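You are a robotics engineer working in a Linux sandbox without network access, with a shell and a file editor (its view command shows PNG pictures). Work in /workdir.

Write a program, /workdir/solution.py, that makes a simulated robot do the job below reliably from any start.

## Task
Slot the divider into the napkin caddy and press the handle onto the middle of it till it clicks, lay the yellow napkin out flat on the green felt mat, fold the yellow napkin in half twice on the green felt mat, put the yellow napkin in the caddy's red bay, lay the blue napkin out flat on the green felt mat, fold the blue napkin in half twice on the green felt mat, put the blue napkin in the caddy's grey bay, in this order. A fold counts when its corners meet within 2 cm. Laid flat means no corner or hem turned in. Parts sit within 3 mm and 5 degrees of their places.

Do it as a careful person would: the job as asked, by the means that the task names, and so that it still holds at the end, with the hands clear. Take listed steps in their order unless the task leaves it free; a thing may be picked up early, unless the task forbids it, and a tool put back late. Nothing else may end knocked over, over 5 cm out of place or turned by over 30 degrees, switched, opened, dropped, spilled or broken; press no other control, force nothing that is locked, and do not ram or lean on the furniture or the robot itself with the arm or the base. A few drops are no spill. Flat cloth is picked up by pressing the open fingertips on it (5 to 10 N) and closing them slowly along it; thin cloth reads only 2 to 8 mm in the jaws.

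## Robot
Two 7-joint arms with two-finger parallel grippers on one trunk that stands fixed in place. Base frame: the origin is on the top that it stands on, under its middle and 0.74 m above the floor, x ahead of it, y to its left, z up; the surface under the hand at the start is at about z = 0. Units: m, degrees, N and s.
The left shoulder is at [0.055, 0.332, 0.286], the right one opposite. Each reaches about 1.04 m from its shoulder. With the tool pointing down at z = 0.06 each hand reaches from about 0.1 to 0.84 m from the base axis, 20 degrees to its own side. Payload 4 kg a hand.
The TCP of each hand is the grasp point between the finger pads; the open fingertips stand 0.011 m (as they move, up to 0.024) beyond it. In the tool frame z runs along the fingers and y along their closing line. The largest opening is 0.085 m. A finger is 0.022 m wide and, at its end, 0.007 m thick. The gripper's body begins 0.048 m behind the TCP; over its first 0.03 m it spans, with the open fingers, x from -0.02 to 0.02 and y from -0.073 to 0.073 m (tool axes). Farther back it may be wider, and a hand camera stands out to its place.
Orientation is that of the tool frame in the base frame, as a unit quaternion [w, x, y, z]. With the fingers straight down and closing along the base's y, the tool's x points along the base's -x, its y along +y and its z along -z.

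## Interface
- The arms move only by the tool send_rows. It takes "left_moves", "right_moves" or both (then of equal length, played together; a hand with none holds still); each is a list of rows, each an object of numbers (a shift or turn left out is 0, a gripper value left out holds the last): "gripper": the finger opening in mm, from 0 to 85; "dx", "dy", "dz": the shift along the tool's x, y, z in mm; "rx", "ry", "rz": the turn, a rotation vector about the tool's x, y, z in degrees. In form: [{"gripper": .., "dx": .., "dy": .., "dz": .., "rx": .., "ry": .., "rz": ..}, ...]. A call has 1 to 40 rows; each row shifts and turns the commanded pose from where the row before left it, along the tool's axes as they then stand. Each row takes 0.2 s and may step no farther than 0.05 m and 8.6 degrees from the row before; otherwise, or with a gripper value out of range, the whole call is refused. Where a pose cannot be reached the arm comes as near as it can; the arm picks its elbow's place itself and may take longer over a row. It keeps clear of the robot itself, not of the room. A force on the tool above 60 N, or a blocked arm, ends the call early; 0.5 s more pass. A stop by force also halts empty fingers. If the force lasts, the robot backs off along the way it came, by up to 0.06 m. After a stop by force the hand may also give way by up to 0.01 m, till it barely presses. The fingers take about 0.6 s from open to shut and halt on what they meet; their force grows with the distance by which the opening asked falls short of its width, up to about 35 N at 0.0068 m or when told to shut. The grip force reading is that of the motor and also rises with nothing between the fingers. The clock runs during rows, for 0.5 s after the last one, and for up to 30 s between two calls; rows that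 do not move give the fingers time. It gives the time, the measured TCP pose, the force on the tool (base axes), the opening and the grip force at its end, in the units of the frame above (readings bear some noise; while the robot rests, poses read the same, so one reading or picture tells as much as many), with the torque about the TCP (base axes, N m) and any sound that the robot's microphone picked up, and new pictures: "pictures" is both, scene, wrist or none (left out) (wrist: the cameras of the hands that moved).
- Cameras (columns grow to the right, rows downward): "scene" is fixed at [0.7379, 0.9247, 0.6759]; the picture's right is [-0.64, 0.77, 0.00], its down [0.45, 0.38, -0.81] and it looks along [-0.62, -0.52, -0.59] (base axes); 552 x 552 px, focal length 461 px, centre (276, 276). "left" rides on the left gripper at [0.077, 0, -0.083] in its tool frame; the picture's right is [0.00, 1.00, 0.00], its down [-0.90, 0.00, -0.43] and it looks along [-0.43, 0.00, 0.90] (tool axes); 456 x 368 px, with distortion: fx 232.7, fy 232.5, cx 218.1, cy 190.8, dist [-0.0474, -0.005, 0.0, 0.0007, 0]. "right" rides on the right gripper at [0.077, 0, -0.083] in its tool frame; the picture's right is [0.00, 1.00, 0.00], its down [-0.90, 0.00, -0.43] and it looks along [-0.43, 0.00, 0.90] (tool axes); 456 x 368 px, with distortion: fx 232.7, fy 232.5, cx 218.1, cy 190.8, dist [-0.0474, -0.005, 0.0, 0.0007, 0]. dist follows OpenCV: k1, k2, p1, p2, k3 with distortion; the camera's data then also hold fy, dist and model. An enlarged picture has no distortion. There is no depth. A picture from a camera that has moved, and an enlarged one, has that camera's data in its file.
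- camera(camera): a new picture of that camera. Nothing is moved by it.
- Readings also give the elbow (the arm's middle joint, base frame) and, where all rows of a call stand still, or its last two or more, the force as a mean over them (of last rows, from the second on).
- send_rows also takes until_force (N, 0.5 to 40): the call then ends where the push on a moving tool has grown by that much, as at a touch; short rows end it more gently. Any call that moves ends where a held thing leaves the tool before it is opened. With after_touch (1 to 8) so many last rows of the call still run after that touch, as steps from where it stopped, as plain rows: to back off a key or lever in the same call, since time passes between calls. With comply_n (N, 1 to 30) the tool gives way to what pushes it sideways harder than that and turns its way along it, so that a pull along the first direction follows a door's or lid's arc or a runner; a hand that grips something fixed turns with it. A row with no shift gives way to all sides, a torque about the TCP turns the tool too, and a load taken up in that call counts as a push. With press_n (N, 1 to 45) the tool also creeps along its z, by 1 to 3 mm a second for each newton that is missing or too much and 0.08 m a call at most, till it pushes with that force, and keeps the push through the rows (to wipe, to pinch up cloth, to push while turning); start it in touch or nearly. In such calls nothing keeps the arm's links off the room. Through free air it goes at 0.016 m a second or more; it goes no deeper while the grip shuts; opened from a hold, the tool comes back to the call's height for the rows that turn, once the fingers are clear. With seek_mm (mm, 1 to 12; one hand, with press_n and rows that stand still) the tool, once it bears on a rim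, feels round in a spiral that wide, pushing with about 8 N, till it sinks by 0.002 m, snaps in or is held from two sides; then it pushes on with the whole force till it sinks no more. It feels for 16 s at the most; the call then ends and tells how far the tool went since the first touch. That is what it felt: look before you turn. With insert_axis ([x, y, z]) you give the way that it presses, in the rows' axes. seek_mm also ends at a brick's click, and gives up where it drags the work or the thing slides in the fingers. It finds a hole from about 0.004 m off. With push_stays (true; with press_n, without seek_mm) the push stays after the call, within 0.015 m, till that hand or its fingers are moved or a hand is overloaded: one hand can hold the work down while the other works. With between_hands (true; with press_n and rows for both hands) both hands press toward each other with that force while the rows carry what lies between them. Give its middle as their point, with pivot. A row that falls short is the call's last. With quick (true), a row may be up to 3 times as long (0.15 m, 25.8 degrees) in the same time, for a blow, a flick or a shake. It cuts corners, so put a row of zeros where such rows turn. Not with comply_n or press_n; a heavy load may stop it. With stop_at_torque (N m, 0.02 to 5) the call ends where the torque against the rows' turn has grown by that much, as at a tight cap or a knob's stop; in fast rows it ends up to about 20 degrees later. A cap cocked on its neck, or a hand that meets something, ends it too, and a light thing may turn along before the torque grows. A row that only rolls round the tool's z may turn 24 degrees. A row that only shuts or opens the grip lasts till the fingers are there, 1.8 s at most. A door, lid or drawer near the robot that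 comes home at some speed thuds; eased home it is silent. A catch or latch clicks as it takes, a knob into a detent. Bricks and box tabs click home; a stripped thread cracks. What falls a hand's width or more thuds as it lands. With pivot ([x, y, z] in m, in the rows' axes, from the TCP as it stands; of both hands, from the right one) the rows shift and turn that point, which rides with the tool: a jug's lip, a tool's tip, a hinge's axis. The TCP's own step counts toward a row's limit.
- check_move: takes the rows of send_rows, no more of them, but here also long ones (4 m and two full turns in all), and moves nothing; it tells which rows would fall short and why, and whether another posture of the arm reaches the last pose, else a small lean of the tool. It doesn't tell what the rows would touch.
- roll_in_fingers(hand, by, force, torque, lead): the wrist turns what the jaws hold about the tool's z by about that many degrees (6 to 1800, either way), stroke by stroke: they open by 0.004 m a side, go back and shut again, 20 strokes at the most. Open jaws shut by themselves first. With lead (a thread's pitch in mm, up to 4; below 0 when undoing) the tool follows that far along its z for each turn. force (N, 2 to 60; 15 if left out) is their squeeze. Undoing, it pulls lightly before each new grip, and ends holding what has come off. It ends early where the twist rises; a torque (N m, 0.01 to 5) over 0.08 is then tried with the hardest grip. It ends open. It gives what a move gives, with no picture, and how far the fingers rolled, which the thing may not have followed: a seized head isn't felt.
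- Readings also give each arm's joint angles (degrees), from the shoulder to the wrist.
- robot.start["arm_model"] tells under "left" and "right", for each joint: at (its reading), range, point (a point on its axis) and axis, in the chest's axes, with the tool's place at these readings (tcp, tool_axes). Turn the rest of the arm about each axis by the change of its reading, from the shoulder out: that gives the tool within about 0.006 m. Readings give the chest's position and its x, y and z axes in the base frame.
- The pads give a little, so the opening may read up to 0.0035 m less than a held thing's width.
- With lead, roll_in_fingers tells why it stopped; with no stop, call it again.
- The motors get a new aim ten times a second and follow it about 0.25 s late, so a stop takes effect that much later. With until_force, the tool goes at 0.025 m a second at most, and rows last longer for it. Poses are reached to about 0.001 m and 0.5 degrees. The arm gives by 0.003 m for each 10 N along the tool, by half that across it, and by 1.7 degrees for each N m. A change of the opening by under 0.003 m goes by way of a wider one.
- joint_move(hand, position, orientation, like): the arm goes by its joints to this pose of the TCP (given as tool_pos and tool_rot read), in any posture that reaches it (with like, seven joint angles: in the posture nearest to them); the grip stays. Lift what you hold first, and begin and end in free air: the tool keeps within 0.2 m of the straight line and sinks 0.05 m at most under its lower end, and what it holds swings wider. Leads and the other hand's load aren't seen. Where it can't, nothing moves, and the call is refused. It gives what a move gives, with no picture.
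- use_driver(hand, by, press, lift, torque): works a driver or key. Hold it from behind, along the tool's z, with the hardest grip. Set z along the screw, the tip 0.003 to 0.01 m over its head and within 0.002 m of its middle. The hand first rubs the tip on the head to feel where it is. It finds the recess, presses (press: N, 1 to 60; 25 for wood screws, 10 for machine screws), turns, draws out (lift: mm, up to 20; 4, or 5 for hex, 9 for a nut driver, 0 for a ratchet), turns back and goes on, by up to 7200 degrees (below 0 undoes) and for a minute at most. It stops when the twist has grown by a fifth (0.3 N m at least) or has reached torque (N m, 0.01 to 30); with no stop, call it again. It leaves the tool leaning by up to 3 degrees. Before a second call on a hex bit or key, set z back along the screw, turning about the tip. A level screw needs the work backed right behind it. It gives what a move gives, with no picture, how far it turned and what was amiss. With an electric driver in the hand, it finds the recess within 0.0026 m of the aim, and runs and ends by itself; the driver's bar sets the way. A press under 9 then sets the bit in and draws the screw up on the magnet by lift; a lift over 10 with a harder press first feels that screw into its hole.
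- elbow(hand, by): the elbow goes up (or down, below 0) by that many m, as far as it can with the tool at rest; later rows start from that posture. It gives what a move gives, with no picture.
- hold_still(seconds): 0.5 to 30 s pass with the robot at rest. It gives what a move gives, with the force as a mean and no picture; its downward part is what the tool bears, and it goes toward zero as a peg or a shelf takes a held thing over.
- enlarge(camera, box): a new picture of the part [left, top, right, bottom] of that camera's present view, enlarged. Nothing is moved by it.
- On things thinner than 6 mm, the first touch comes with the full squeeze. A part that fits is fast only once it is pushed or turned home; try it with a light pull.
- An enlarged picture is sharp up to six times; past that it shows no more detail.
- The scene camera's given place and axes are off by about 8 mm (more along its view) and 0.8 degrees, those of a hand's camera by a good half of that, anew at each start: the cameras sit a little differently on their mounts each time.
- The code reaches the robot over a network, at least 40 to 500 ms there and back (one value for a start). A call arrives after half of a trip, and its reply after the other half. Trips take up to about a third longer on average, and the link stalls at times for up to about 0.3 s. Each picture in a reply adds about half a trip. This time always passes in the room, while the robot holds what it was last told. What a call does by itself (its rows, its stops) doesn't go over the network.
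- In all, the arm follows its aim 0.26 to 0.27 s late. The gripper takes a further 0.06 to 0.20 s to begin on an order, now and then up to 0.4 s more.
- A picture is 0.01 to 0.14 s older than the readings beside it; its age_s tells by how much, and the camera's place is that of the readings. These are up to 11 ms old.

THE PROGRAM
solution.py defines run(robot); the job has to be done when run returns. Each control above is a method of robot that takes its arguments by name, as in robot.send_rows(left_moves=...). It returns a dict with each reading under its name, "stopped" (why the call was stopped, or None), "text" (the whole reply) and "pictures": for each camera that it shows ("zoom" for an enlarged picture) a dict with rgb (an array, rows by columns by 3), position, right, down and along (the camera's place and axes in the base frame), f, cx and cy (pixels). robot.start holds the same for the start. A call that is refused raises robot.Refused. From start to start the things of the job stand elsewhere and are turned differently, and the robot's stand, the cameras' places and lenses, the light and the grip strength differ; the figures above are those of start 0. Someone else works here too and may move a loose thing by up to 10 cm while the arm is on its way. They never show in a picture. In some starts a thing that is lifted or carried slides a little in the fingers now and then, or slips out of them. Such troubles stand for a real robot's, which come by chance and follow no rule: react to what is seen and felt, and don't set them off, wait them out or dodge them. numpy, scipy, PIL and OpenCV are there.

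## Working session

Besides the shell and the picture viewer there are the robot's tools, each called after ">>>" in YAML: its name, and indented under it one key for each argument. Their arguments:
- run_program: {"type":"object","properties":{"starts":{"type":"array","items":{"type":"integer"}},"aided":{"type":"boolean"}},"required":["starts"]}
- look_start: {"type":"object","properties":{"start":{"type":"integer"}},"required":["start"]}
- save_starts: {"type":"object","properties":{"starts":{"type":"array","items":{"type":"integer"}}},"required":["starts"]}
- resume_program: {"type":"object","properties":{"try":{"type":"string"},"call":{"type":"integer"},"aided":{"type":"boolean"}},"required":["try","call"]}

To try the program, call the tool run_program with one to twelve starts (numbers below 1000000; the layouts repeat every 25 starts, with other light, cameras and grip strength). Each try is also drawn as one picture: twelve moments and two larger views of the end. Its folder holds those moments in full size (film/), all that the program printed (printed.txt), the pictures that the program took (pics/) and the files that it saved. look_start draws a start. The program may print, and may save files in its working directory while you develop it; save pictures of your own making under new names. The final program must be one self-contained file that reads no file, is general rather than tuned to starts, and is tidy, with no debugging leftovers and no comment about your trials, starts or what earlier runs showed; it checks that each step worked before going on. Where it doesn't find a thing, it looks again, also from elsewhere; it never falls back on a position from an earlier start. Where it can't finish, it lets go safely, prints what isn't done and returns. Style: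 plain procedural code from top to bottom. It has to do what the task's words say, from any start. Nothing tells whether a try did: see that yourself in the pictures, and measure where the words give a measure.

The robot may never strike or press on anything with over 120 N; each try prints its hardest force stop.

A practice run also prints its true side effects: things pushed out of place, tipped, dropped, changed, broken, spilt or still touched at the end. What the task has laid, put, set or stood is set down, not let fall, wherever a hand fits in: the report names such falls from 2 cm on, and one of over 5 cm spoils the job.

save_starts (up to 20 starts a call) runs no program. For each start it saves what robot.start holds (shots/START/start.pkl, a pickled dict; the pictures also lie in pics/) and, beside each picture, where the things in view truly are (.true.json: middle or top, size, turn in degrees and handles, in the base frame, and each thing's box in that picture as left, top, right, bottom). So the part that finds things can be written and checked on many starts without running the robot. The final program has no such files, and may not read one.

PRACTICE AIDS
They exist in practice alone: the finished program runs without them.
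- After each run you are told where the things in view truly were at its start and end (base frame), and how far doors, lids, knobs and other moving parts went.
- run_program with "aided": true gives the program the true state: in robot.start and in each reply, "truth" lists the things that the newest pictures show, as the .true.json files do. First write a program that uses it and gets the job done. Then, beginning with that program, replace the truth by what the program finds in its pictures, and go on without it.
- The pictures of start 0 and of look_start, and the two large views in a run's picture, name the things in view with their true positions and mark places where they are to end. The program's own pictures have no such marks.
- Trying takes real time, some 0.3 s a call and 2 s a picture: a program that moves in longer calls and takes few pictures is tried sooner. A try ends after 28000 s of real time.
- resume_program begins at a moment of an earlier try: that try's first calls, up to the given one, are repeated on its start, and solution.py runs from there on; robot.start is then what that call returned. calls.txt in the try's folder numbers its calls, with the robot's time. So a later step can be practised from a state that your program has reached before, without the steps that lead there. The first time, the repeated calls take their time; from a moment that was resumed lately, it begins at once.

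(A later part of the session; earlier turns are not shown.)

```bash
cd /workdir && ls && wc -l src/* exp/* tools/* && cat src/10_core.py
```

```text
exp
pics
runs
shots
solution.py
src
start0
tools
view
   382 src/10_core.py
   251 src/20_vision.py
   110 src/30_survey.py
   230 src/40_caddy.py
   178 src/50_cloth.py
    92 src/90_dev.py
   121 src/xlib.py
     6 exp/c1.py
     6 exp/c2.py
    25 exp/common.py
     9 exp/e1.py
    12 exp/e10.py
    13 exp/e11.py
    23 exp/e12.py
    11 exp/e13.py
    18 exp/e14.py
    17 exp/e15.py
    36 exp/e2.py
    19 exp/e3.py
    20 exp/e4.py
    24 exp/e5.py
    29 exp/e6.py
    24 exp/e7.py
    18 exp/e8.py
    20 exp/e9.py
     1 tools/b.sh
    12 tools/build.py
    25 tools/col.py
    38 tools/dry.py
     1 tools/last.sh
     1 tools/log.sh
    24 tools/mock.py
    11 tools/mock_caddy.py
    14 tools/mont.py
    15 tools/off.py
  1243 tools/sol.py
    11 tools/summ.py
  3090 total
"""Assemble the napkin caddy, then spread, fold and stow the yellow and the blue napkin.

Lengths are in m and angles in degrees, in the robot's base frame. A hand's "stance" is
[x, y, z, yaw, lean_x, lean_y]: the place of its shut fingertips, the heading of its camera side,
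and how far the fingers lean from straight down toward x and y. A "pose" is (TCP, rotation matrix).
"""
import cv2
import numpy as np
from scipy import ndimage
from scipy.optimize import least_squares
from scipy.spatial.transform import Rotation

HANDS = ("left", "right")
CAMERAS = ("left", "right", "scene")
OTHER = {"left": "right", "right": "left"}
UPPER_ARM, FOREARM, WRIST_TO_TCP, TCP_TO_TIP = 0.4208, 0.3143, 0.3095, 0.024
GIVE = np.array([0.00015, 0.00015, 0.0003])
CAMERA_AT = np.array([0.077, 0.0, -0.083])
CAMERA_AXES = np.array([[0, 1, 0], [-0.903, 0, -0.4296], [-0.4296, 0, 0.903]])
REST = {"left": np.array([0.2, 0.72, 0.22, 0, 0, 0]), "right": np.array([0.32, -0.02, 0.22, 60, 0, 0])}
# Balls that cover a hand: x, y, z in the tool frame, and radius.
HAND_BALLS = np.array([
    [0, 0, 0.005, 0.022], [0, 0.02, -0.02, 0.026], [0, -0.02, -0.02, 0.026],
    [0, 0.042, -0.057, 0.028], [0, -0.042, -0.057, 0.028], [0, 0, -0.11, 0.046], [-0.032, 0, -0.09, 0.03],
    [0.079, 0, -0.089, 0.027], [0.06, 0.025, -0.14, 0.029], [0.06, -0.025, -0.14, 0.029],
    [0, 0, -0.16, 0.043], [0, 0, -0.21, 0.043], [0, 0, -0.26, 0.048], [0, 0, -0.31, 0.058]])
UP = np.array([0.0, 0.0, 1.0])

# The robot, its last reply, the poses it was last told, and what has been measured so far.
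STATE = {}


class Setback(Exception):
    """A step did not work out; the caller looks again or gives up."""


# ---------------------------------------------------------------- geometry

def unit(vector):
    return np.asarray(vector, float) / max(np.linalg.norm(vector), 1e-12)


def heading(vector):
    return float(np.degrees(np.arctan2(vector[1], vector[0])))


def toward(angle):
    return np.array([np.cos(np.radians(angle)), np.sin(np.radians(angle))])


def wrap(angle, period=360):
    return (angle + period / 2) % period - period / 2


def turn(axes, angles):
    return Rotation.from_euler(axes, angles, degrees=True).as_matrix()


def joined(pose, inner):
    """The pose that is given as inner in the axes of pose."""
    return pose[0] + pose[1] @ inner[0], pose[1] @ inner[1]


def inverse(pose):
    return -pose[1].T @ pose[0], pose[1].T


def stance(xy, z, yaw, lean=(0, 0)):
    return np.array([xy[0], xy[1], z, yaw, lean[0], lean[1]], float)


def at_height(s, z):
    return np.r_[s[:2], z, s[3:]]


def pose_of(stances):
    s = np.asarray(stances, float)
    zero = np.zeros(s.shape[:-1])
    lean = Rotation.from_rotvec(np.stack([s[..., 5], -s[..., 4], zero], -1), degrees=True)
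    yaw = Rotation.from_rotvec(np.stack([zero, zero, s[..., 3]], -1), degrees=True)
    rot = (lean * yaw).as_matrix() * [1, -1, -1]
    return s[..., :3] - TCP_TO_TIP * rot[..., 2], rot


def stance_of(pose):
    pos, rot = pose
    lean = unit(rot[:2, 2]) * np.degrees(np.arccos(np.clip(-rot[2, 2], -1, 1)))
    upright = Rotation.from_rotvec([-lean[1], lean[0], 0], degrees=True).as_matrix() @ rot
    return np.r_[pos + TCP_TO_TIP * rot[:, 2], heading(upright[:, 0]), lean]


def drawn_back(s, by):
    """A stance shifted back along the fingers."""
    return np.r_[s[:3] - by * pose_of(s)[1][:, 2], s[3:]]


# ---------------------------------------------------------------- model of the arms

def solve_arm(hand, pos, rot):
    """Elbow-up joint angles (without the third joint), elbows and wrists for arrays of poses."""
    shoulder = STATE["shoulder"][hand]
    wrist = pos - WRIST_TO_TCP * rot[:, :, 2]
    w = wrist - shoulder
    azimuth = np.arctan2(w[:, 1], w[:, 0])
    bend = np.arccos(np.clip(((w ** 2).sum(1) - UPPER_ARM ** 2 - FOREARM ** 2) / (2 * UPPER_ARM * FOREARM), -1, 1))
    pitch = (np.arctan2(np.hypot(w[:, 0], w[:, 1]), w[:, 2])
             - np.arctan2(FOREARM * np.sin(bend), UPPER_ARM + FOREARM * np.cos(bend)))
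    elbow = shoulder + UPPER_ARM * np.c_[np.sin(pitch) * np.cos(azimuth), np.sin(pitch) * np.sin(azimuth), np.cos(pitch)]
    m = Rotation.from_euler("ZY", np.c_[azimuth, pitch + bend]).inv().as_matrix() @ rot * [-1, -1, 1]
    joints = np.c_[azimuth, pitch, bend, np.arctan2(m[:, 1, 2], m[:, 0, 2]),
                   np.arccos(np.clip(m[:, 2, 2], -1, 1)), np.arctan2(m[:, 2, 1], -m[:, 2, 0])]
    return np.degrees(joints), elbow, wrist


def poses_of_joints(hand, joints):
    upper = turn("ZY", joints[:, :2])
    fore = turn("ZY", np.c_[joints[:, 0], joints[:, 1] + joints[:, 2]])
    rot = fore @ turn("ZYZ", joints[:, 3:]) * [-1, -1, 1]
    reach = UPPER_ARM * upper[:, :, 2] + FOREARM * fore[:, :, 2] + WRIST_TO_TCP * rot[:, :, 2]
    return STATE["shoulder"][hand] + reach, rot


def joints_at(hand, pose):
    return solve_arm(hand, pose[0][None], pose[1][None])[0][0]


def clearance(points):
    """How far points are from the caddy and what stands in it."""
    return np.min([np.ones(points.shape[:-1])] + [np.linalg.norm(np.maximum(np.abs((points - middle) @ axes) - half, 0), axis=-1)
                                                  for middle, axes, half in STATE["obstacles"]], 0)


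def arm_body(hand, pos, rot):
    """For arrays of poses: the balls that cover the arm (centres, radii), its ease, and its joint angles.

    Ease is the least margin to a joint's end, the robot's columns, the table and the caddy:
    below 0 a pose is out of the question, from 1 on it is comfortable.
    """
    pos, rot = np.reshape(pos, (-1, 3)), np.reshape(rot, (-1, 3, 3))
    q, elbow, wrist = solve_arm(hand, pos, rot)
    shoulder = STATE["shoulder"][hand]
    grip = pos[:, None] + np.einsum("nij,kj->nki", rot, HAND_BALLS[:, :3])
    links = [wrist + (elbow - wrist) * k for k in (0.2, 0.4, 0.6, 0.8, 1)]
    links += [elbow + (shoulder - elbow) * k for k in (0.2, 0.4, 0.6, 0.8)]
    centres = np.concatenate([grip, np.stack(links, 1)], 1)
    radii = np.r_[HAND_BALLS[:, 3], 0.05, 0.05, 0.05, 0.058, 0.068, 0.058, 0.055, 0.055, 0.06]
    outer, size = centres[:, :-5], radii[:-5]
    posts = [(s[:2], low, high, r) for s in STATE["shoulder"].values() for low, high, r in ((0, 0.3, 0.047), (0.27, 0.3, 0.066))]
    posts += [((0, 0), 0, 0.09, 0.05), ((-0.01, 0), 0, 2, 0.035)]
    gap = np.full(len(pos), 1.0)
    for xy, low, high, radius in posts:
        beyond = outer[..., 2] - np.clip(outer[..., 2], low, high)
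        gap = np.minimum(gap, (np.hypot(np.linalg.norm(outer[..., :2] - xy, axis=2), beyond) - size - radius).min(1))
    room = (np.minimum(outer[..., 2], clearance(outer)) - size)[:, 3:].min(1)
    ease = np.min([(q[:, 1] - 2) / 5, (143 - q[:, 2]) / 6, (q[:, 2] - 18) / 20, (135 - abs(q[:, 3])) / 40, (q[:, 4] - 5) / 14,
                   (113 - q[:, 4]) / 10, (168 - abs(q[:, 5])) / 25, (165 - abs(q[:, 0])) / 10,
                   (np.linalg.norm((wrist - shoulder)[:, :2], axis=1) - 0.14) / 0.06,
                   (gap - 0.008) / 0.02, (room - 0.002) / 0.01], 0)
    return centres, radii, ease, q


def gap_between(body, other):
    return (np.linalg.norm(body[0][:, :, None] - other[0][:, None], axis=3) - body[1][:, None] - other[1]).min((1, 2))


def ease_of(tracks):
    """The least ease along tracks of poses that are played together; a hand without a track holds still."""
    bodies = {hand: arm_body(hand, *tracks.get(hand, STATE["aim"][hand])) for hand in HANDS}
    if any(np.abs(np.diff(bodies[hand][3], axis=0)).max(initial=0) > 90 for hand in tracks):
        return -1.0
    margins = [bodies[hand][2] for hand in tracks] + [(gap_between(*bodies.values()) - 0.008) / 0.025]
    # A track may begin in a tight spot as long as it gets no tighter.
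    return min(m.min() if m[0] > 0.1 or len(m) == 1 else m.min() - m[0] + 0.1 for m in margins)


# ---------------------------------------------------------------- moving

def measured(hand):
    w, x, y, z = STATE["reply"][hand + "_tool_rot"]
    return np.array(STATE["reply"][hand + "_tool_pos"]), Rotation.from_quat([x, y, z, w]).as_matrix()


def opening(hand):
    return STATE["reply"][hand + "_grip_width"]


def force_on(hand):
    return np.array(STATE["reply"].get(hand + "_mean force", STATE["reply"][hand + "_contact_force"]))


def present(hand, near_yaw=0.0):
    s = stance_of(STATE["aim"][hand])
    s[3] = near_yaw + wrap(s[3] - near_yaw)
    return s


def send(rows, **options):
    """Send rows ({hand: list}). After a stop or a press, the hands' aims are where they have got to."""
    STATE["reply"] = STATE["robot"].send_rows(**{hand + "_moves": rows[hand] for hand in rows}, **options)
    if STATE["reply"]["stopped"] or "press_n" in options:
        for hand in rows:
            pos, rot = measured(hand)
            STATE["aim"][hand] = pos - rot @ (GIVE * (STATE["reply"][hand + "_contact_force"] @ rot)), rot
    return STATE["reply"]["stopped"]


def set_grip(hands, mm, wait=1):
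    send({hand: [{"gripper": float(mm)}] + [{"dz": 0.0}] * wait for hand in hands})


def pause(hands, count=3):
    send({hand: [{"dz": 0.0}] * count for hand in hands})


def play(tracks, step=0.04, grip=None, settle=2, **options):
    """Follow finely sampled tracks of poses, easing in and out. Gives True if a touch ended the move."""
    cost = np.max([np.maximum(np.linalg.norm(np.diff(pos, axis=0), axis=1) / step,
                              Rotation.from_matrix(rot[:-1].transpose(0, 2, 1) @ rot[1:]).magnitude() / np.radians(7.5))
                   for pos, rot in tracks.values()], 0)
    progress = np.r_[0, np.cumsum(cost + 1e-9)]
    ramp = [0.25, 0.6] if step > 0.006 else []
    speeds = np.array(ramp + [1.0] * int(max(1, np.ceil(progress[-1] - 2 * sum(ramp)))) + ramp[::-1])
    marks = np.interp(np.cumsum(speeds) / speeds.sum() * progress[-1], progress, np.arange(len(progress)))
    rows = {}
    for hand, (pos, rot) in tracks.items():
        p, r = STATE["aim"][hand]
        rows[hand] = []
        for mark in marks:
            i = min(int(mark), len(pos) - 2)
            p_next = pos[i] + (mark - i) * (pos[i + 1] - pos[i])
            r_next = rot[i] @ (Rotation.from_matrix(rot[i].T @ rot[i + 1]) ** (mark - i)).as_matrix()
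            change = np.r_[r.T @ (p_next - p) * 1000, Rotation.from_matrix(r.T @ r_next).as_rotvec(degrees=True)]
            rows[hand].append(dict(zip(("dx", "dy", "dz", "rx", "ry", "rz"), change.tolist())))
            p, r = p_next, r_next
        rows[hand] += [{"dz": 0.0}] * settle
        if grip is not None:
            rows[hand][0]["gripper"] = float(grip)
    for first in range(0, len(marks) + settle, 40):
        stopped = send({hand: rows[hand][first:first + 40] for hand in rows}, **options)
        if stopped and "until_force" in options and "as much as was asked" in stopped:
            return True
        if stopped:
            raise Setback(stopped)
    for hand, (pos, rot) in tracks.items():
        if np.linalg.norm(measured(hand)[0] - pos[-1]) > (0.012 if settle else 0.025):
            raise Setback(f"the {hand} hand fell short of its aim")
        p, r = measured(hand)
        trust = 0.3 if settle else 0.0
        STATE["aim"][hand] = pos[-1] + trust * (p - pos[-1]), rot[-1] @ (Rotation.from_matrix(rot[-1].T @ r) ** trust).as_matrix()
    return False


def track_through(stances, samples=12):
    stances = np.array(stances)
    marks = np.linspace(0, len(stances) - 1, samples * (len(stances) - 1) + 1)
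    return pose_of(np.stack([np.interp(marks, np.arange(len(stances)), column) for column in stances.T], 1))


def move(ways, **options):
    """Go in straight lines through stances ({hand: list}), both hands in step."""
    tracks = {hand: track_through([present(hand, way[0][3]), *way]) for hand, way in ways.items()}
    if ease_of(tracks) < -0.25:
        raise Setback("no clear way for the arms")
    return play(tracks, **options)


def shift(hands, offset, **options):
    return move({hand: [present(hand) + np.r_[offset, 0, 0, 0]] for hand in hands}, **options)


def travel(goals, **options):
    """Bring hands to stances through free air, by the joints, on a way that keeps the arms apart."""
    now = {hand: joints_at(hand, STATE["aim"][hand]) for hand in goals}
    end = {hand: joints_at(hand, pose_of(goals[hand])) for hand in goals}
    floor = {hand: min(present(hand)[2], goals[hand][2], 0.11) - 0.012 for hand in goals}
    routes = {}
    for hand in goals:
        a, b, rest = now[hand], end[hand], joints_at(hand, pose_of(REST[hand]))
        a_high, b_high = (joints_at(hand, pose_of(at_height(s, max(s[2], 0.17)))) for s in (present(hand), goals[hand]))
        routes[hand] = []
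        for way in ([a, b], [a, a_high, b_high, b], [a, rest, rest, b]):
            for timing in ((0, 1), (0, 0.55), (0.45, 1)):
                marks = np.interp(np.linspace(0, 1, 97), timing, (0, len(way) - 1))
                track = poses_of_joints(hand, np.stack([np.interp(marks, range(len(way)), j) for j in np.array(way).T], 1))
                tips = track[0] + TCP_TO_TIP * track[1][:, :, 2]
                if tips[:, 2].min() > floor[hand] and clearance(tips).min() > min(0.025, *(0.7 * clearance(tips[[0, -1]]))):
                    routes[hand].append(track)
    best, best_ease = None, 0.0
    for choice in sorted(np.ndindex(*[len(r) for r in routes.values()]), key=sum):
        tracks = {hand: routes[hand][i] for hand, i in zip(routes, choice)}
        ease = min(ease_of(tracks), 0.6)
        if ease > best_ease + (0.1 if best else 0):
            best, best_ease = tracks, ease
        if best_ease >= 0.5:
            break
    if best is None:
        raise Setback("no clear way for the arms")
    play(best, **options)
    for hand in goals:
        if np.linalg.norm(STATE["reply"][hand + "_elbow"] - solve_arm(hand, *best[hand])[1][-1]) > 0.11:
            STATE["reply"] = STATE["robot"].elbow(hand=hand, by=0.15)


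def easiest(hand, stances, costs, other=None):
    """The stance that is cheapest and comfortable, with the other hand where it is or at the given stance."""
    body = arm_body(hand, *pose_of(stances))
    other_pose = STATE["aim"][OTHER[hand]] if other is None else pose_of(other)
    ease = np.minimum(body[2], (gap_between(body, arm_body(OTHER[hand], *other_pose)) - 0.008) / 0.025)
    way = np.abs(body[3] - joints_at(hand, STATE["aim"][hand])).max(1)
    total = np.where(ease > 0.1, np.array(costs) + 2 * np.maximum(1 - ease, 0) + way / 300, np.inf)
    if not np.isfinite(total.min()):
        raise Setback(f"out of the {hand} hand's reach")
    return np.array(stances[int(total.argmin())])


def variants(wanted, slack):
    """Stances near a wanted one, with their departures from it and what these cost.

    slack tells how many degrees matter little: of twist, of lean about the closing line, and of lean along it.
    """
    steps = [np.linspace(-2, 2, count) if amount else [0] for amount, count in zip(slack, (5, 11, 7))]
    units = np.array(np.meshgrid(*steps)).reshape(3, -1).T
    away = units * slack
    yaw = wanted[3] + away[:, 0]
    lean = wanted[4:] + away[:, 1:2] * toward(yaw).T + away[:, 2:] * toward(yaw + 90).T
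    return np.c_[np.tile(wanted[:3], (len(away), 1)), yaw, lean], away, (units ** 2).sum(1)


def cheapest_chain(stages, extra):
    """One variant from each stage, so that their costs and the changes between them add up to the least."""
    total, pointers = stages[0]["cost"] + extra[0], []
    for stage, more in zip(stages[1:], extra[1:]):
        through = total[:, None] + stage["change"]
        pointers.append(through.argmin(0))
        total = through.min(0) + stage["cost"] + more
    chain = [int(total.argmin())]
    for pointer in pointers[::-1]:
        chain.insert(0, int(pointer[chain[0]]))
    return chain, total.min()


def fit_ways(wanted, slacks, flips=(0, 180)):
    """Twist and lean the wanted stances ({hand: list}) till the arms can pass through them in step.

    A flip turns a hand about its fingers for the whole way. Gives the cost and the ways, or (inf, None).
    """
    def strain(ease):
        return 3 * np.clip(1 - ease, 0, 1) ** 2 + 30 * np.maximum(0.2 - ease, 0)

    def stages_of(hand, flip):
        stages = []
        for s, slack in zip(wanted[hand], slacks):
            stances, away, cost = variants(s + [0, 0, 0, flip, 0, 0], slack)
            centres, radii, ease, joints = arm_body(hand, *pose_of(stances))
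            keep = ease >= min(0, ease.max())
            stage = {"stances": stances[keep], "away": away[keep], "joints": joints[keep], "body": (centres[keep], radii),
                     "cost": (cost + strain(ease))[keep]}
            if stages:
                stage["change"] = (((stages[-1]["away"][:, None] - stage["away"]) / 25) ** 2).sum(2) + (
                    np.abs(stages[-1]["joints"][:, None] - stage["joints"]).max(2) / 70) ** 4
            stages.append(stage)
        return stages

    options = {hand: [stages_of(hand, flip) for flip in flips] for hand in wanted}
    best = np.inf, None
    for choice in np.ndindex(*[len(flips)] * len(wanted)):
        stages = {hand: options[hand][i] for hand, i in zip(wanted, choice)}
        chains = {hand: cheapest_chain(stages[hand], [0] * len(slacks)) for hand in wanted}
        if sum(cost for _, cost in chains.values()) > best[0]:
            continue
        for hand, weight in zip(HANDS * 3, (0.03, 0.1, 0.3, 1, 1, 1)) if len(wanted) == 2 else ():
            others = [(stage["body"][0][i:i + 1], stage["body"][1]) for stage, i in zip(stages[OTHER[hand]], chains[OTHER[hand]][0])]
            chains[hand] = cheapest_chain(stages[hand], [weight * strain((gap_between(stage["body"], other) - 0.008) / 0.025)
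                                                         for stage, other in zip(stages[hand], others)])
        ways = {hand: [stage["stances"][i] for stage, i in zip(stages[hand], chains[hand][0])] for hand in wanted}
        cost = sum(cost for _, cost in chains.values())
        bodies = [arm_body(hand, *track_through(way, 3)) for hand, way in ways.items()]
        if cost < best[0] and min(body[2].min() for body in bodies) > -0.1 and (len(bodies) == 1 or gap_between(*bodies).min() > 0.008):
            best = cost, ways
    return best
```

```bash
cd /workdir && cat src/20_vision.py src/30_survey.py
```

```text
# ---------------------------------------------------------------- seeing

MAT_TOP = 0.003
# Colours as ranges of log(red / green) and log(blue / green).
COLOURS = {
    "yellow": ((0.05, 0.45), (-2.5, -0.68)), "blue": ((-0.75, -0.1), (0.1, 0.7)),
    "felt": ((-0.45, -0.11), (-0.36, -0.06)), "table": ((-0.07, 0.18), (-0.3, -0.02)),
    "red": ((0.58, 1.3), (-0.4, 0.1)), "wood": ((0.18, 0.6), (-1.2, -0.38)), "brown": ((0.15, 0.53), (-0.42, -0.1))}
FELT = np.array([46.0, 59.0, 47.5])


def balanced(rgb, camera):
    return np.clip(np.round(rgb * STATE["gain"][camera]), 0, 255).astype(np.uint8)


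def view_of(picture, camera):
    """A picture with its camera's data; for a hand's camera also the pixels that the fingers leave free."""
    view = {"camera": camera, "rgb": balanced(picture["rgb"], camera), "given_pos": np.array(picture["position"]),
            "given_axes": np.array([picture["right"], picture["down"], picture["along"]]),
            "f": np.array([picture["f"], picture.get("fy", picture["f"])]),
            "centre": np.array([picture["cx"], picture["cy"]]) - 0.5, "dist": np.array(picture.get("dist", [0.0] * 5))}
    view["pos"], view["axes"] = mounted(view, STATE["mount"][camera])
    view["free"] = np.ones(view["rgb"].shape[:2], np.uint8)
    if camera in HANDS:
        rot = view["given_axes"].T @ CAMERA_AXES
        view["tool"] = view["given_pos"] - rot @ CAMERA_AT, rot
        jaw = opening(camera) / 2
        end = TCP_TO_TIP + 0.002 - 0.013 * (jaw / 0.0425) ** 2
        boxes = [(0.013, (jaw - 0.002, jaw + 0.016), (-0.03, end)), (0.021, (jaw - 0.002, jaw + 0.036), (-0.04, end - 0.036)),
                 (0.021, (0, 0.075), (-0.07, -0.045))]
        for side in (1, -1):
            for half, ys, zs in boxes:
                box = np.array([[x, side * y, z] for x in (-half, half) for y in ys for z in zs])
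                outline = project(dict(view, dist=np.zeros(5)), view["tool"][0] + box @ rot.T)
                cv2.fillConvexPoly(view["free"], cv2.convexHull(outline.round().astype(np.int32)), 0)
    return view


def mounted(view, error):
    """A camera's place and axes, corrected by its mounting error (shift and turn in its own axes)."""
    axes = view["given_axes"]
    return view["given_pos"] + error[:3] @ axes, Rotation.from_rotvec(error[3:]).as_matrix() @ axes


def project(view, points):
    local = (np.asarray(points) - view["pos"]) @ view["axes"].T
    xy = np.clip(local[..., :2] / np.maximum(local[..., 2:], 1e-3), -1.8, 1.8)
    k1, k2, p1, p2, _ = view["dist"]
    x, y, r2 = xy[..., 0], xy[..., 1], np.minimum((xy ** 2).sum(-1), 3)
    radial = 1 + k1 * r2 + k2 * r2 ** 2
    bent = np.stack([x * radial + 2 * p1 * x * y + p2 * (r2 + 2 * x * x), y * radial + p1 * (r2 + 2 * y * y) + 2 * p2 * x * y], -1)
    return bent * view["f"] + view["centre"]


def rays(view, pixels):
    xy = ((np.reshape(pixels, (-1, 1, 2)) - view["centre"]) / view["f"]).astype(float)
    xy = cv2.undistortPoints(xy, np.eye(3), view["dist"])[:, 0]
    return np.c_[xy, np.ones(len(xy))] @ view["axes"]


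def on_level(view, pixels, z):
    d = rays(view, pixels)
    return view["pos"] + d * ((z - view["pos"][2]) / d[:, 2])[:, None]


def sample(view, points):
    """The colours at a two-dimensional array of points in the room, and which of them are in sight."""
    pixels = project(view, points).astype(np.float32)
    rgb = cv2.remap(view["rgb"].astype(np.float32), pixels, None, cv2.INTER_LINEAR, borderMode=cv2.BORDER_REPLICATE)
    return rgb, cv2.remap(view["free"], pixels, None, cv2.INTER_NEAREST) > 0


def level_grid(middle, half, z, cell):
    ticks = np.arange(-half, half, cell)
    return np.stack(np.broadcast_arrays(middle[0] + ticks[None], middle[1] + ticks[:, None], z), -1)


def chroma(rgb):
    log = np.log(np.asarray(rgb, np.float32) + 4)
    return log[..., 0] - log[..., 1], log[..., 2] - log[..., 1]


def coloured(rgb, name):
    (red, blue), (reds, blues) = chroma(rgb), COLOURS[name]
    return (red > reds[0]) & (red < reds[1]) & (blue > blues[0]) & (blue < blues[1]) & (np.max(rgb, -1) > 16)


def disc(radius):
    return cv2.getStructuringElement(cv2.MORPH_ELLIPSE, (2 * radius + 1, 2 * radius + 1))


def opened(mask, radius):
    return cv2.morphologyEx(mask.astype(np.uint8), cv2.MORPH_OPEN, disc(radius)) > 0


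def closed(mask, radius):
    return cv2.morphologyEx(mask.astype(np.uint8), cv2.MORPH_CLOSE, disc(radius)) > 0


def largest(mask):
    labels, count = ndimage.label(mask)
    return labels == 1 + np.argmax(np.bincount(labels.ravel())[1:]) if count else mask


def snapshot(camera):
    view = view_of(STATE["robot"].camera(camera=camera)["pictures"][camera], camera)
    dev_view(view)  # DEV
    return view


def close_up(camera, points):
    """An enlarged picture of the part of a camera's view that holds these points."""
    lens = STATE["lens"][camera]
    if camera in HANDS:
        pos, rot = measured(camera)
        lens = dict(lens, given_pos=pos + rot @ CAMERA_AT, given_axes=CAMERA_AXES @ rot.T)
    lens["pos"], lens["axes"] = mounted(lens, STATE["mount"][camera])
    size = np.array(lens["rgb"].shape[1::-1])
    pixels = project(lens, np.reshape(points, (-1, 3)))
    low = np.clip(pixels.min(0), 0, size - 40)
    high = np.clip(pixels.max(0), low + 40, size)
    box = [int(v) for v in (*low, *high)]
    view = view_of(STATE["robot"].enlarge(camera=camera, box=box)["pictures"]["zoom"], camera)
    dev_view(view)  # DEV
    return view


def square_round(middle, half, z):
    return np.array([[middle[0] + a * half, middle[1] + b * half, z] for a in (-1, 1) for b in (-1, 1)])


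def viewpoint(hand, target, height, yaw=None, other=None):
    """A stance from which the hand's camera looks down on a point from about this height, past its fingers."""
    stances, costs = [], []
    for heading_ in range(-180, 180, 15):
        for slant, side in [(0, 0)] + [(s, a) for s in (8, 16, 26, 38) for a in range(0, 360, 45)]:
            s = stance((0, 0), 0, heading_, 11 * toward(heading_) + slant * toward(side))
            stances.append(s)
            costs.append(slant / 12 + (0 if yaw is None else abs(wrap(heading_ - yaw)) / 20))
    stances = np.array(stances)
    pos, rot = pose_of(stances)
    sight = rot @ [-np.sin(np.radians(11)), 0, np.cos(np.radians(11))]
    stances[:, :3] = np.r_[target[:2], 0] - height * sight - (pos + rot @ CAMERA_AT)
    return easiest(hand, stances, np.where(stances[:, 2] > 0.09, costs, np.inf), other)


def find_shape(view, layers, near, half, period=360, cell=0.003):
    """The place and turn at which a pattern of colours fits the picture best, as a pose, and its score.

    Each layer is (colour, height, rectangles). A rectangle is (x, y, half length, half width, weight)
    and covers those before it.
    """
    size = max(np.hypot(abs(x) + a, abs(y) + b) for _, _, rectangles in layers for x, y, a, b, _ in rectangles)
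    masks = []
    for colour, z, _ in layers:
        rgb, seen = sample(view, level_grid(near, half + size, z, cell))
        masks.append((coloured(cv2.GaussianBlur(rgb, (0, 0), 0.6), colour) & seen).astype(np.float32))
    best = None, -np.inf
    for angle in range(0, period, 3):
        local = level_grid((0, 0), size, 0, cell) @ turn("z", angle)
        total, most = 0, 0
        for mask, (_, _, rectangles) in zip(masks, layers):
            pattern = np.zeros(local.shape[:2], np.float32)
            for x, y, a, b, weight in rectangles:
                pattern[(np.abs(local[..., 0] - x) < a) & (np.abs(local[..., 1] - y) < b)] = weight
            total, most = total + cv2.matchTemplate(mask, pattern, cv2.TM_CCORR), most + pattern[pattern > 0].sum()
        _, score, _, at = cv2.minMaxLoc(total / most)
        if score > best[1]:
            best = (np.r_[np.asarray(near[:2]) - half + np.array(at) * cell, 0], turn("z", angle)), score
    return best


def find_edge(view, start, end, outward, is_edge, reach):
    """Pixels on a colour step near the line from start to end, and how many were looked for.

    is_edge(inner, outer) tells from the colours on both sides whether a step is the wanted one.
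    """
    count = int(np.clip(np.linalg.norm(end - start) / 0.004, 10, 40))
    points = np.linspace(start, end, count)
    pixels = project(view, points)
    along = project(view, points + 0.001 * unit(end - start)) - pixels
    across = along[:, ::-1] * [1, -1] / np.maximum(np.linalg.norm(along, axis=1), 1e-9)[:, None]
    across *= np.sign(((project(view, points + 0.001 * outward) - pixels) * across).sum(1))[:, None]
    span = min(reach * view["f"][0] / np.linalg.norm(points[count // 2] - view["pos"]), 120) + 5
    ticks = np.arange(-span, span, 0.25)
    grid = (pixels[:, None] + ticks[None, :, None] * across[:, None]).astype(np.float32)
    rgb = cv2.remap(cv2.GaussianBlur(view["rgb"].astype(np.float32), (0, 0), 0.7), grid, None, cv2.INTER_LINEAR)
    free = ndimage.minimum_filter1d(cv2.remap(view["free"], grid, None, cv2.INTER_NEAREST), 29, axis=1)[:, 12:-12]
    slope = np.linalg.norm(rgb[:, 14:-10] - rgb[:, 10:-14], axis=2)
    peak = (slope >= ndimage.maximum_filter1d(slope, 13, axis=1)) & is_edge(rgb[:, :-24], rgb[:, 24:]) & (free > 0)
    found = []
    for i in range(count):
        k = int(np.argmax(slope[i] * peak[i]))
        if peak[i, k] and 4 <= k < slope.shape[1] - 4:
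            weights = np.maximum(slope[i, k - 4:k + 5] - 0.6 * slope[i, k], 0)
            found.append(pixels[i] + across[i] * (weights @ ticks[k + 8:k + 17]) / max(weights.sum(), 1e-9))
    return np.reshape(found, (-1, 2)), count


def box_outline(half, eye, is_edge):
    """The edges (start, end, outward, is_edge) that outline a box as seen from a point, all in the box's axes."""
    edges, axes = [], np.eye(3)
    for i, j, k in ((0, 1, 2), (1, 2, 0), (2, 0, 1)):
        for a, b in ((1, 1), (1, -1), (-1, 1), (-1, -1)):
            if (a * eye[i] > half[i]) != (b * eye[j] > half[j]) and half[k] > 0.008:
                outward, along = a * axes[i] + b * axes[j], axes[k] * (half[k] - 0.004)
                edges.append((outward * half - along, outward * half + along, outward, is_edge))
    return edges


def fit_things(views, things, reaches, calibrate=False):
    """Adjust the poses of things till their edges agree with the pictures; with calibrate, the cameras' mounts too.

    A thing is (edges_of, pose, freedom): edges_of(eye) lists its edges in its own axes, and freedom tells how far
    it may shift and turn in them. Gives each thing's pose with the share of its edges that was found in place.
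    """
    cameras = list(STATE["mount"]) if calibrate else []
    spread = np.array([np.r_[free[:3], np.radians(free[3:])] for _, _, free in things]
                      + [[0.008] * 3 + [0.014] * 3 if c == "scene" else [0.004] * 3 + [0.008] * 3 for c in cameras])

    def poses_of(x):
        change = np.zeros(spread.shape)
        change[spread > 0] = x * spread[spread > 0]
        STATE["mount"].update(zip(cameras, change[len(things):]))
        for view in views:
            view["pos"], view["axes"] = mounted(view, STATE["mount"][view["camera"]])
        return [joined(pose, (c[:3], Rotation.from_rotvec(c[3:]).as_matrix())) for (_, pose, _), c in zip(things, change)]

    def misses(poses):
        for index, view, line, sights, _ in seen:
            start, end = poses[index][0] + line @ poses[index][1].T - view["pos"]
            yield sights @ view["axes"] @ unit(np.cross(start, end)) * min(view["f"][0], 700)

    x = np.zeros((spread > 0).sum())
    for reach in reaches:
        seen = []
        for index, (middle, axes) in enumerate(poses_of(x)):
            for view in views:
                for start, end, outward, is_edge in things[index][0]((view["pos"] - middle) @ axes):
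                    pixels, count = find_edge(view, middle + axes @ start, middle + axes @ end, axes @ outward, is_edge, reach)
                    sights = rays(view, pixels) @ view["axes"].T if len(pixels) > 2 else np.zeros((0, 3))
                    seen.append((index, view, np.array([start, end]), sights / np.linalg.norm(sights, axis=1)[:, None], count))
        x = least_squares(lambda x: np.concatenate([*misses(poses_of(x)), 0.3 * x]), x, f_scale=0.5, max_nfev=25,
                          loss="soft_l1" if reach == reaches[0] else "cauchy").x
    poses, tally = poses_of(x), np.zeros((len(things), 2))
    for entry, miss in zip(seen, misses(poses)):
        tally[entry[0]] += (np.abs(miss) < 1.2).sum(), entry[4]
    DEV["seen"] = seen, list(misses(poses))  # DEV
    return list(zip(poses, tally[:, 0] / np.maximum(tally[:, 1], 1)))


# ---------------------------------------------------------------- finding the mat and the caddy's parts

# Half sizes. The caddy's x points to its red bay; the divider's and the handle's z point up when they are in place.
MAT_HALF = np.array([0.183, 0.173, MAT_TOP / 2])
CADDY_HALF = np.array([0.185, 0.095, 0.02])
DIVIDER_HALF = np.array([0.107, 0.0035, 0.035])
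HANDLE_HALF = np.array([0.045, 0.011, 0.011])
BAY_HALF, BAY_MIDDLE, FLOOR, RIM = 0.0875, 0.0905, 0.006, 0.04
LYING = (0.02, 0.02, 0, 0, 0, 10)


def felt_ends(inner, outer):
    return coloured(inner, "felt") & coloured(outer, "table") & (outer.sum(-1) > 1.5 * inner.sum(-1))


def wood_ends(inner, outer):
    return coloured(inner, "wood") & (coloured(outer, "table") | coloured(outer, "felt") | coloured(outer, "red"))


def mat_edges(eye):
    return box_outline(MAT_HALF, eye, felt_ends)


def divider_edges(eye):
    return box_outline(DIVIDER_HALF, eye, wood_ends)


def caddy_edges(eye):
    """The caddy's outline, and the lines where its walls hide or meet the bays' floors."""
    edges, inside = box_outline(CADDY_HALF, eye, wood_ends), CADDY_HALF - 0.007
    for outward in np.array([[1, 0, 0], [-1, 0, 0], [0, 1, 0], [0, -1, 0]]):
        middle, along = outward * inside, np.cross(UP, outward) * (inside - 0.012)
        middle[2] = (RIM if (eye - middle) @ outward > 0 else FLOOR) - CADDY_HALF[2]
        edges.append((middle - along, middle + along, -outward, wood_ends))
    return edges


def rough_mat(view):
    a, b, _ = MAT_HALF
    pose, score = find_shape(view, [("felt", MAT_TOP, [(0, 0, a + 0.03, b + 0.03, -1), (0, 0, a, b, 1)])], (0.2, 0.35), 0.35, 90, 0.005)
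    return (pose[0] + MAT_HALF * UP, turn("z", wrap(heading(pose[1][:, 0]), 90))) if score > 0.4 else None


def rough_caddy(view):
    a, b, _ = CADDY_HALF
    rim = [(0, 0, a + 0.04, b + 0.04, -0.4), (0, 0, a + 0.02, b + 0.02, 0), (0, 0, a, b, 1), (0, 0, a - 0.009, b - 0.009, 0)]
    floor = [(0, 0, a + 0.03, b + 0.03, -0.3), (BAY_MIDDLE, 0, BAY_HALF, BAY_HALF, 0.3)]
    pose, score = find_shape(view, [("wood", RIM, rim), ("red", FLOOR, floor)], STATE["mat"][0], 0.45, cell=0.004)
    dev_log("rough caddy", pose[0], heading(pose[1][:, 0]), score)  # DEV
    return (pose[0] + CADDY_HALF * UP, pose[1]) if score > 0.4 else None


def look_down(hand, target, height, yaw=None):
    """A picture from above a point, with the other hand out of the way."""
    aside = REST[OTHER[hand]]
    travel({hand: viewpoint(hand, target, height, yaw, aside), OTHER[hand]: aside}, settle=4, grip=85)
    return snapshot(hand)


def search(rough, view, places, name):
    """Find a thing roughly in a picture, or else in pictures from above other places."""
    pose = rough(view)
    for place in places:
        if pose is None:
            pose = rough(look_down("left", place, 0.48))
    if pose is None:
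        raise Setback(f"the {name} is not in sight")
    return pose


def note_caddy(pose):
    """Keep the caddy's pose, and the room that it and the parts fitted so far take up."""
    STATE["caddy"] = pose
    STATE["obstacles"] = [(pose[0] + z * UP, pose[1], np.array(half)) for z, half in (
        (0, CADDY_HALF), (0.021, DIVIDER_HALF[[1, 0, 2]]), (0.055, HANDLE_HALF[[1, 0, 2]]))][:1 + STATE["fitted"]]


def survey():
    """Find the mat and the caddy, and calibrate the cameras on their edges."""
    travel(REST, grip=85)
    views = [snapshot("scene")]
    STATE["mat"] = search(rough_mat, views[0], [(0.27, 0.4), (0.3, 0.2), (0.25, 0.6)], "green mat")
    middle = STATE["mat"][0][:2]
    caddy = search(rough_caddy, views[0], middle + np.array([[0, 0.3], [-0.15, 0.3], [0.1, -0.2]]), "caddy")
    for hand, target, height, yaw in (("right", middle, 0.42, 150), ("right", middle, 0.36, 70), ("right", middle + (0.06, -0.06), 0.3, -20),
                                      ("left", middle, 0.46, -90), ("left", middle + (0.1, 0.08), 0.28, -45), ("left", caddy[0], 0.34, -90),
                                      ("left", middle + (0.05, 0.1), 0.42, 10), ("left", caddy[0], 0.3, 90), ("left", middle + (0.03, 0.1), 0.42, 170)):
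        views.append(look_down(hand, target, height, yaw))
    (mat, mat_share), (caddy, caddy_share) = fit_things(
        views, [(mat_edges, STATE["mat"], LYING), (caddy_edges, caddy, LYING)], (0.035, 0.012, 0.004), calibrate=True)
    dev_log("survey", mat[0], mat_share, caddy[0], heading(caddy[1][:, 0]), caddy_share)  # DEV
    if min(mat_share, caddy_share) < 0.12:
        raise Setback("the pictures do not agree on the mat and the caddy")
    STATE["mat"] = mat
    for camera in STATE["gain"]:
        samples = [sample(view, level_grid(mat[0], 0.16, MAT_TOP, 0.005)) for view in views if view["camera"] == camera]
        STATE["gain"][camera] = FELT / np.concatenate([rgb[seen & coloured(rgb, "felt")] for rgb, seen in samples] + [[FELT]]).mean(0)
    dev_log(STATE["gain"])  # DEV
    note_caddy(caddy)


def begin(robot):
    start = robot.start
    STATE.clear()
    STATE.update(robot=robot, reply=start, obstacles=[], fitted=0, mount=dict.fromkeys(CAMERAS, np.zeros(6)), gain=dict.fromkeys(CAMERAS, 1.0))
    STATE["shoulder"] = {hand: np.r_[start["arm_model"][hand]["point"][0][:2], 0] + start["chest position"] for hand in HANDS}
    STATE["aim"] = {hand: measured(hand) for hand in HANDS}
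    STATE["lens"] = {camera: view_of(picture, camera) for camera, picture in start["pictures"].items()}
```

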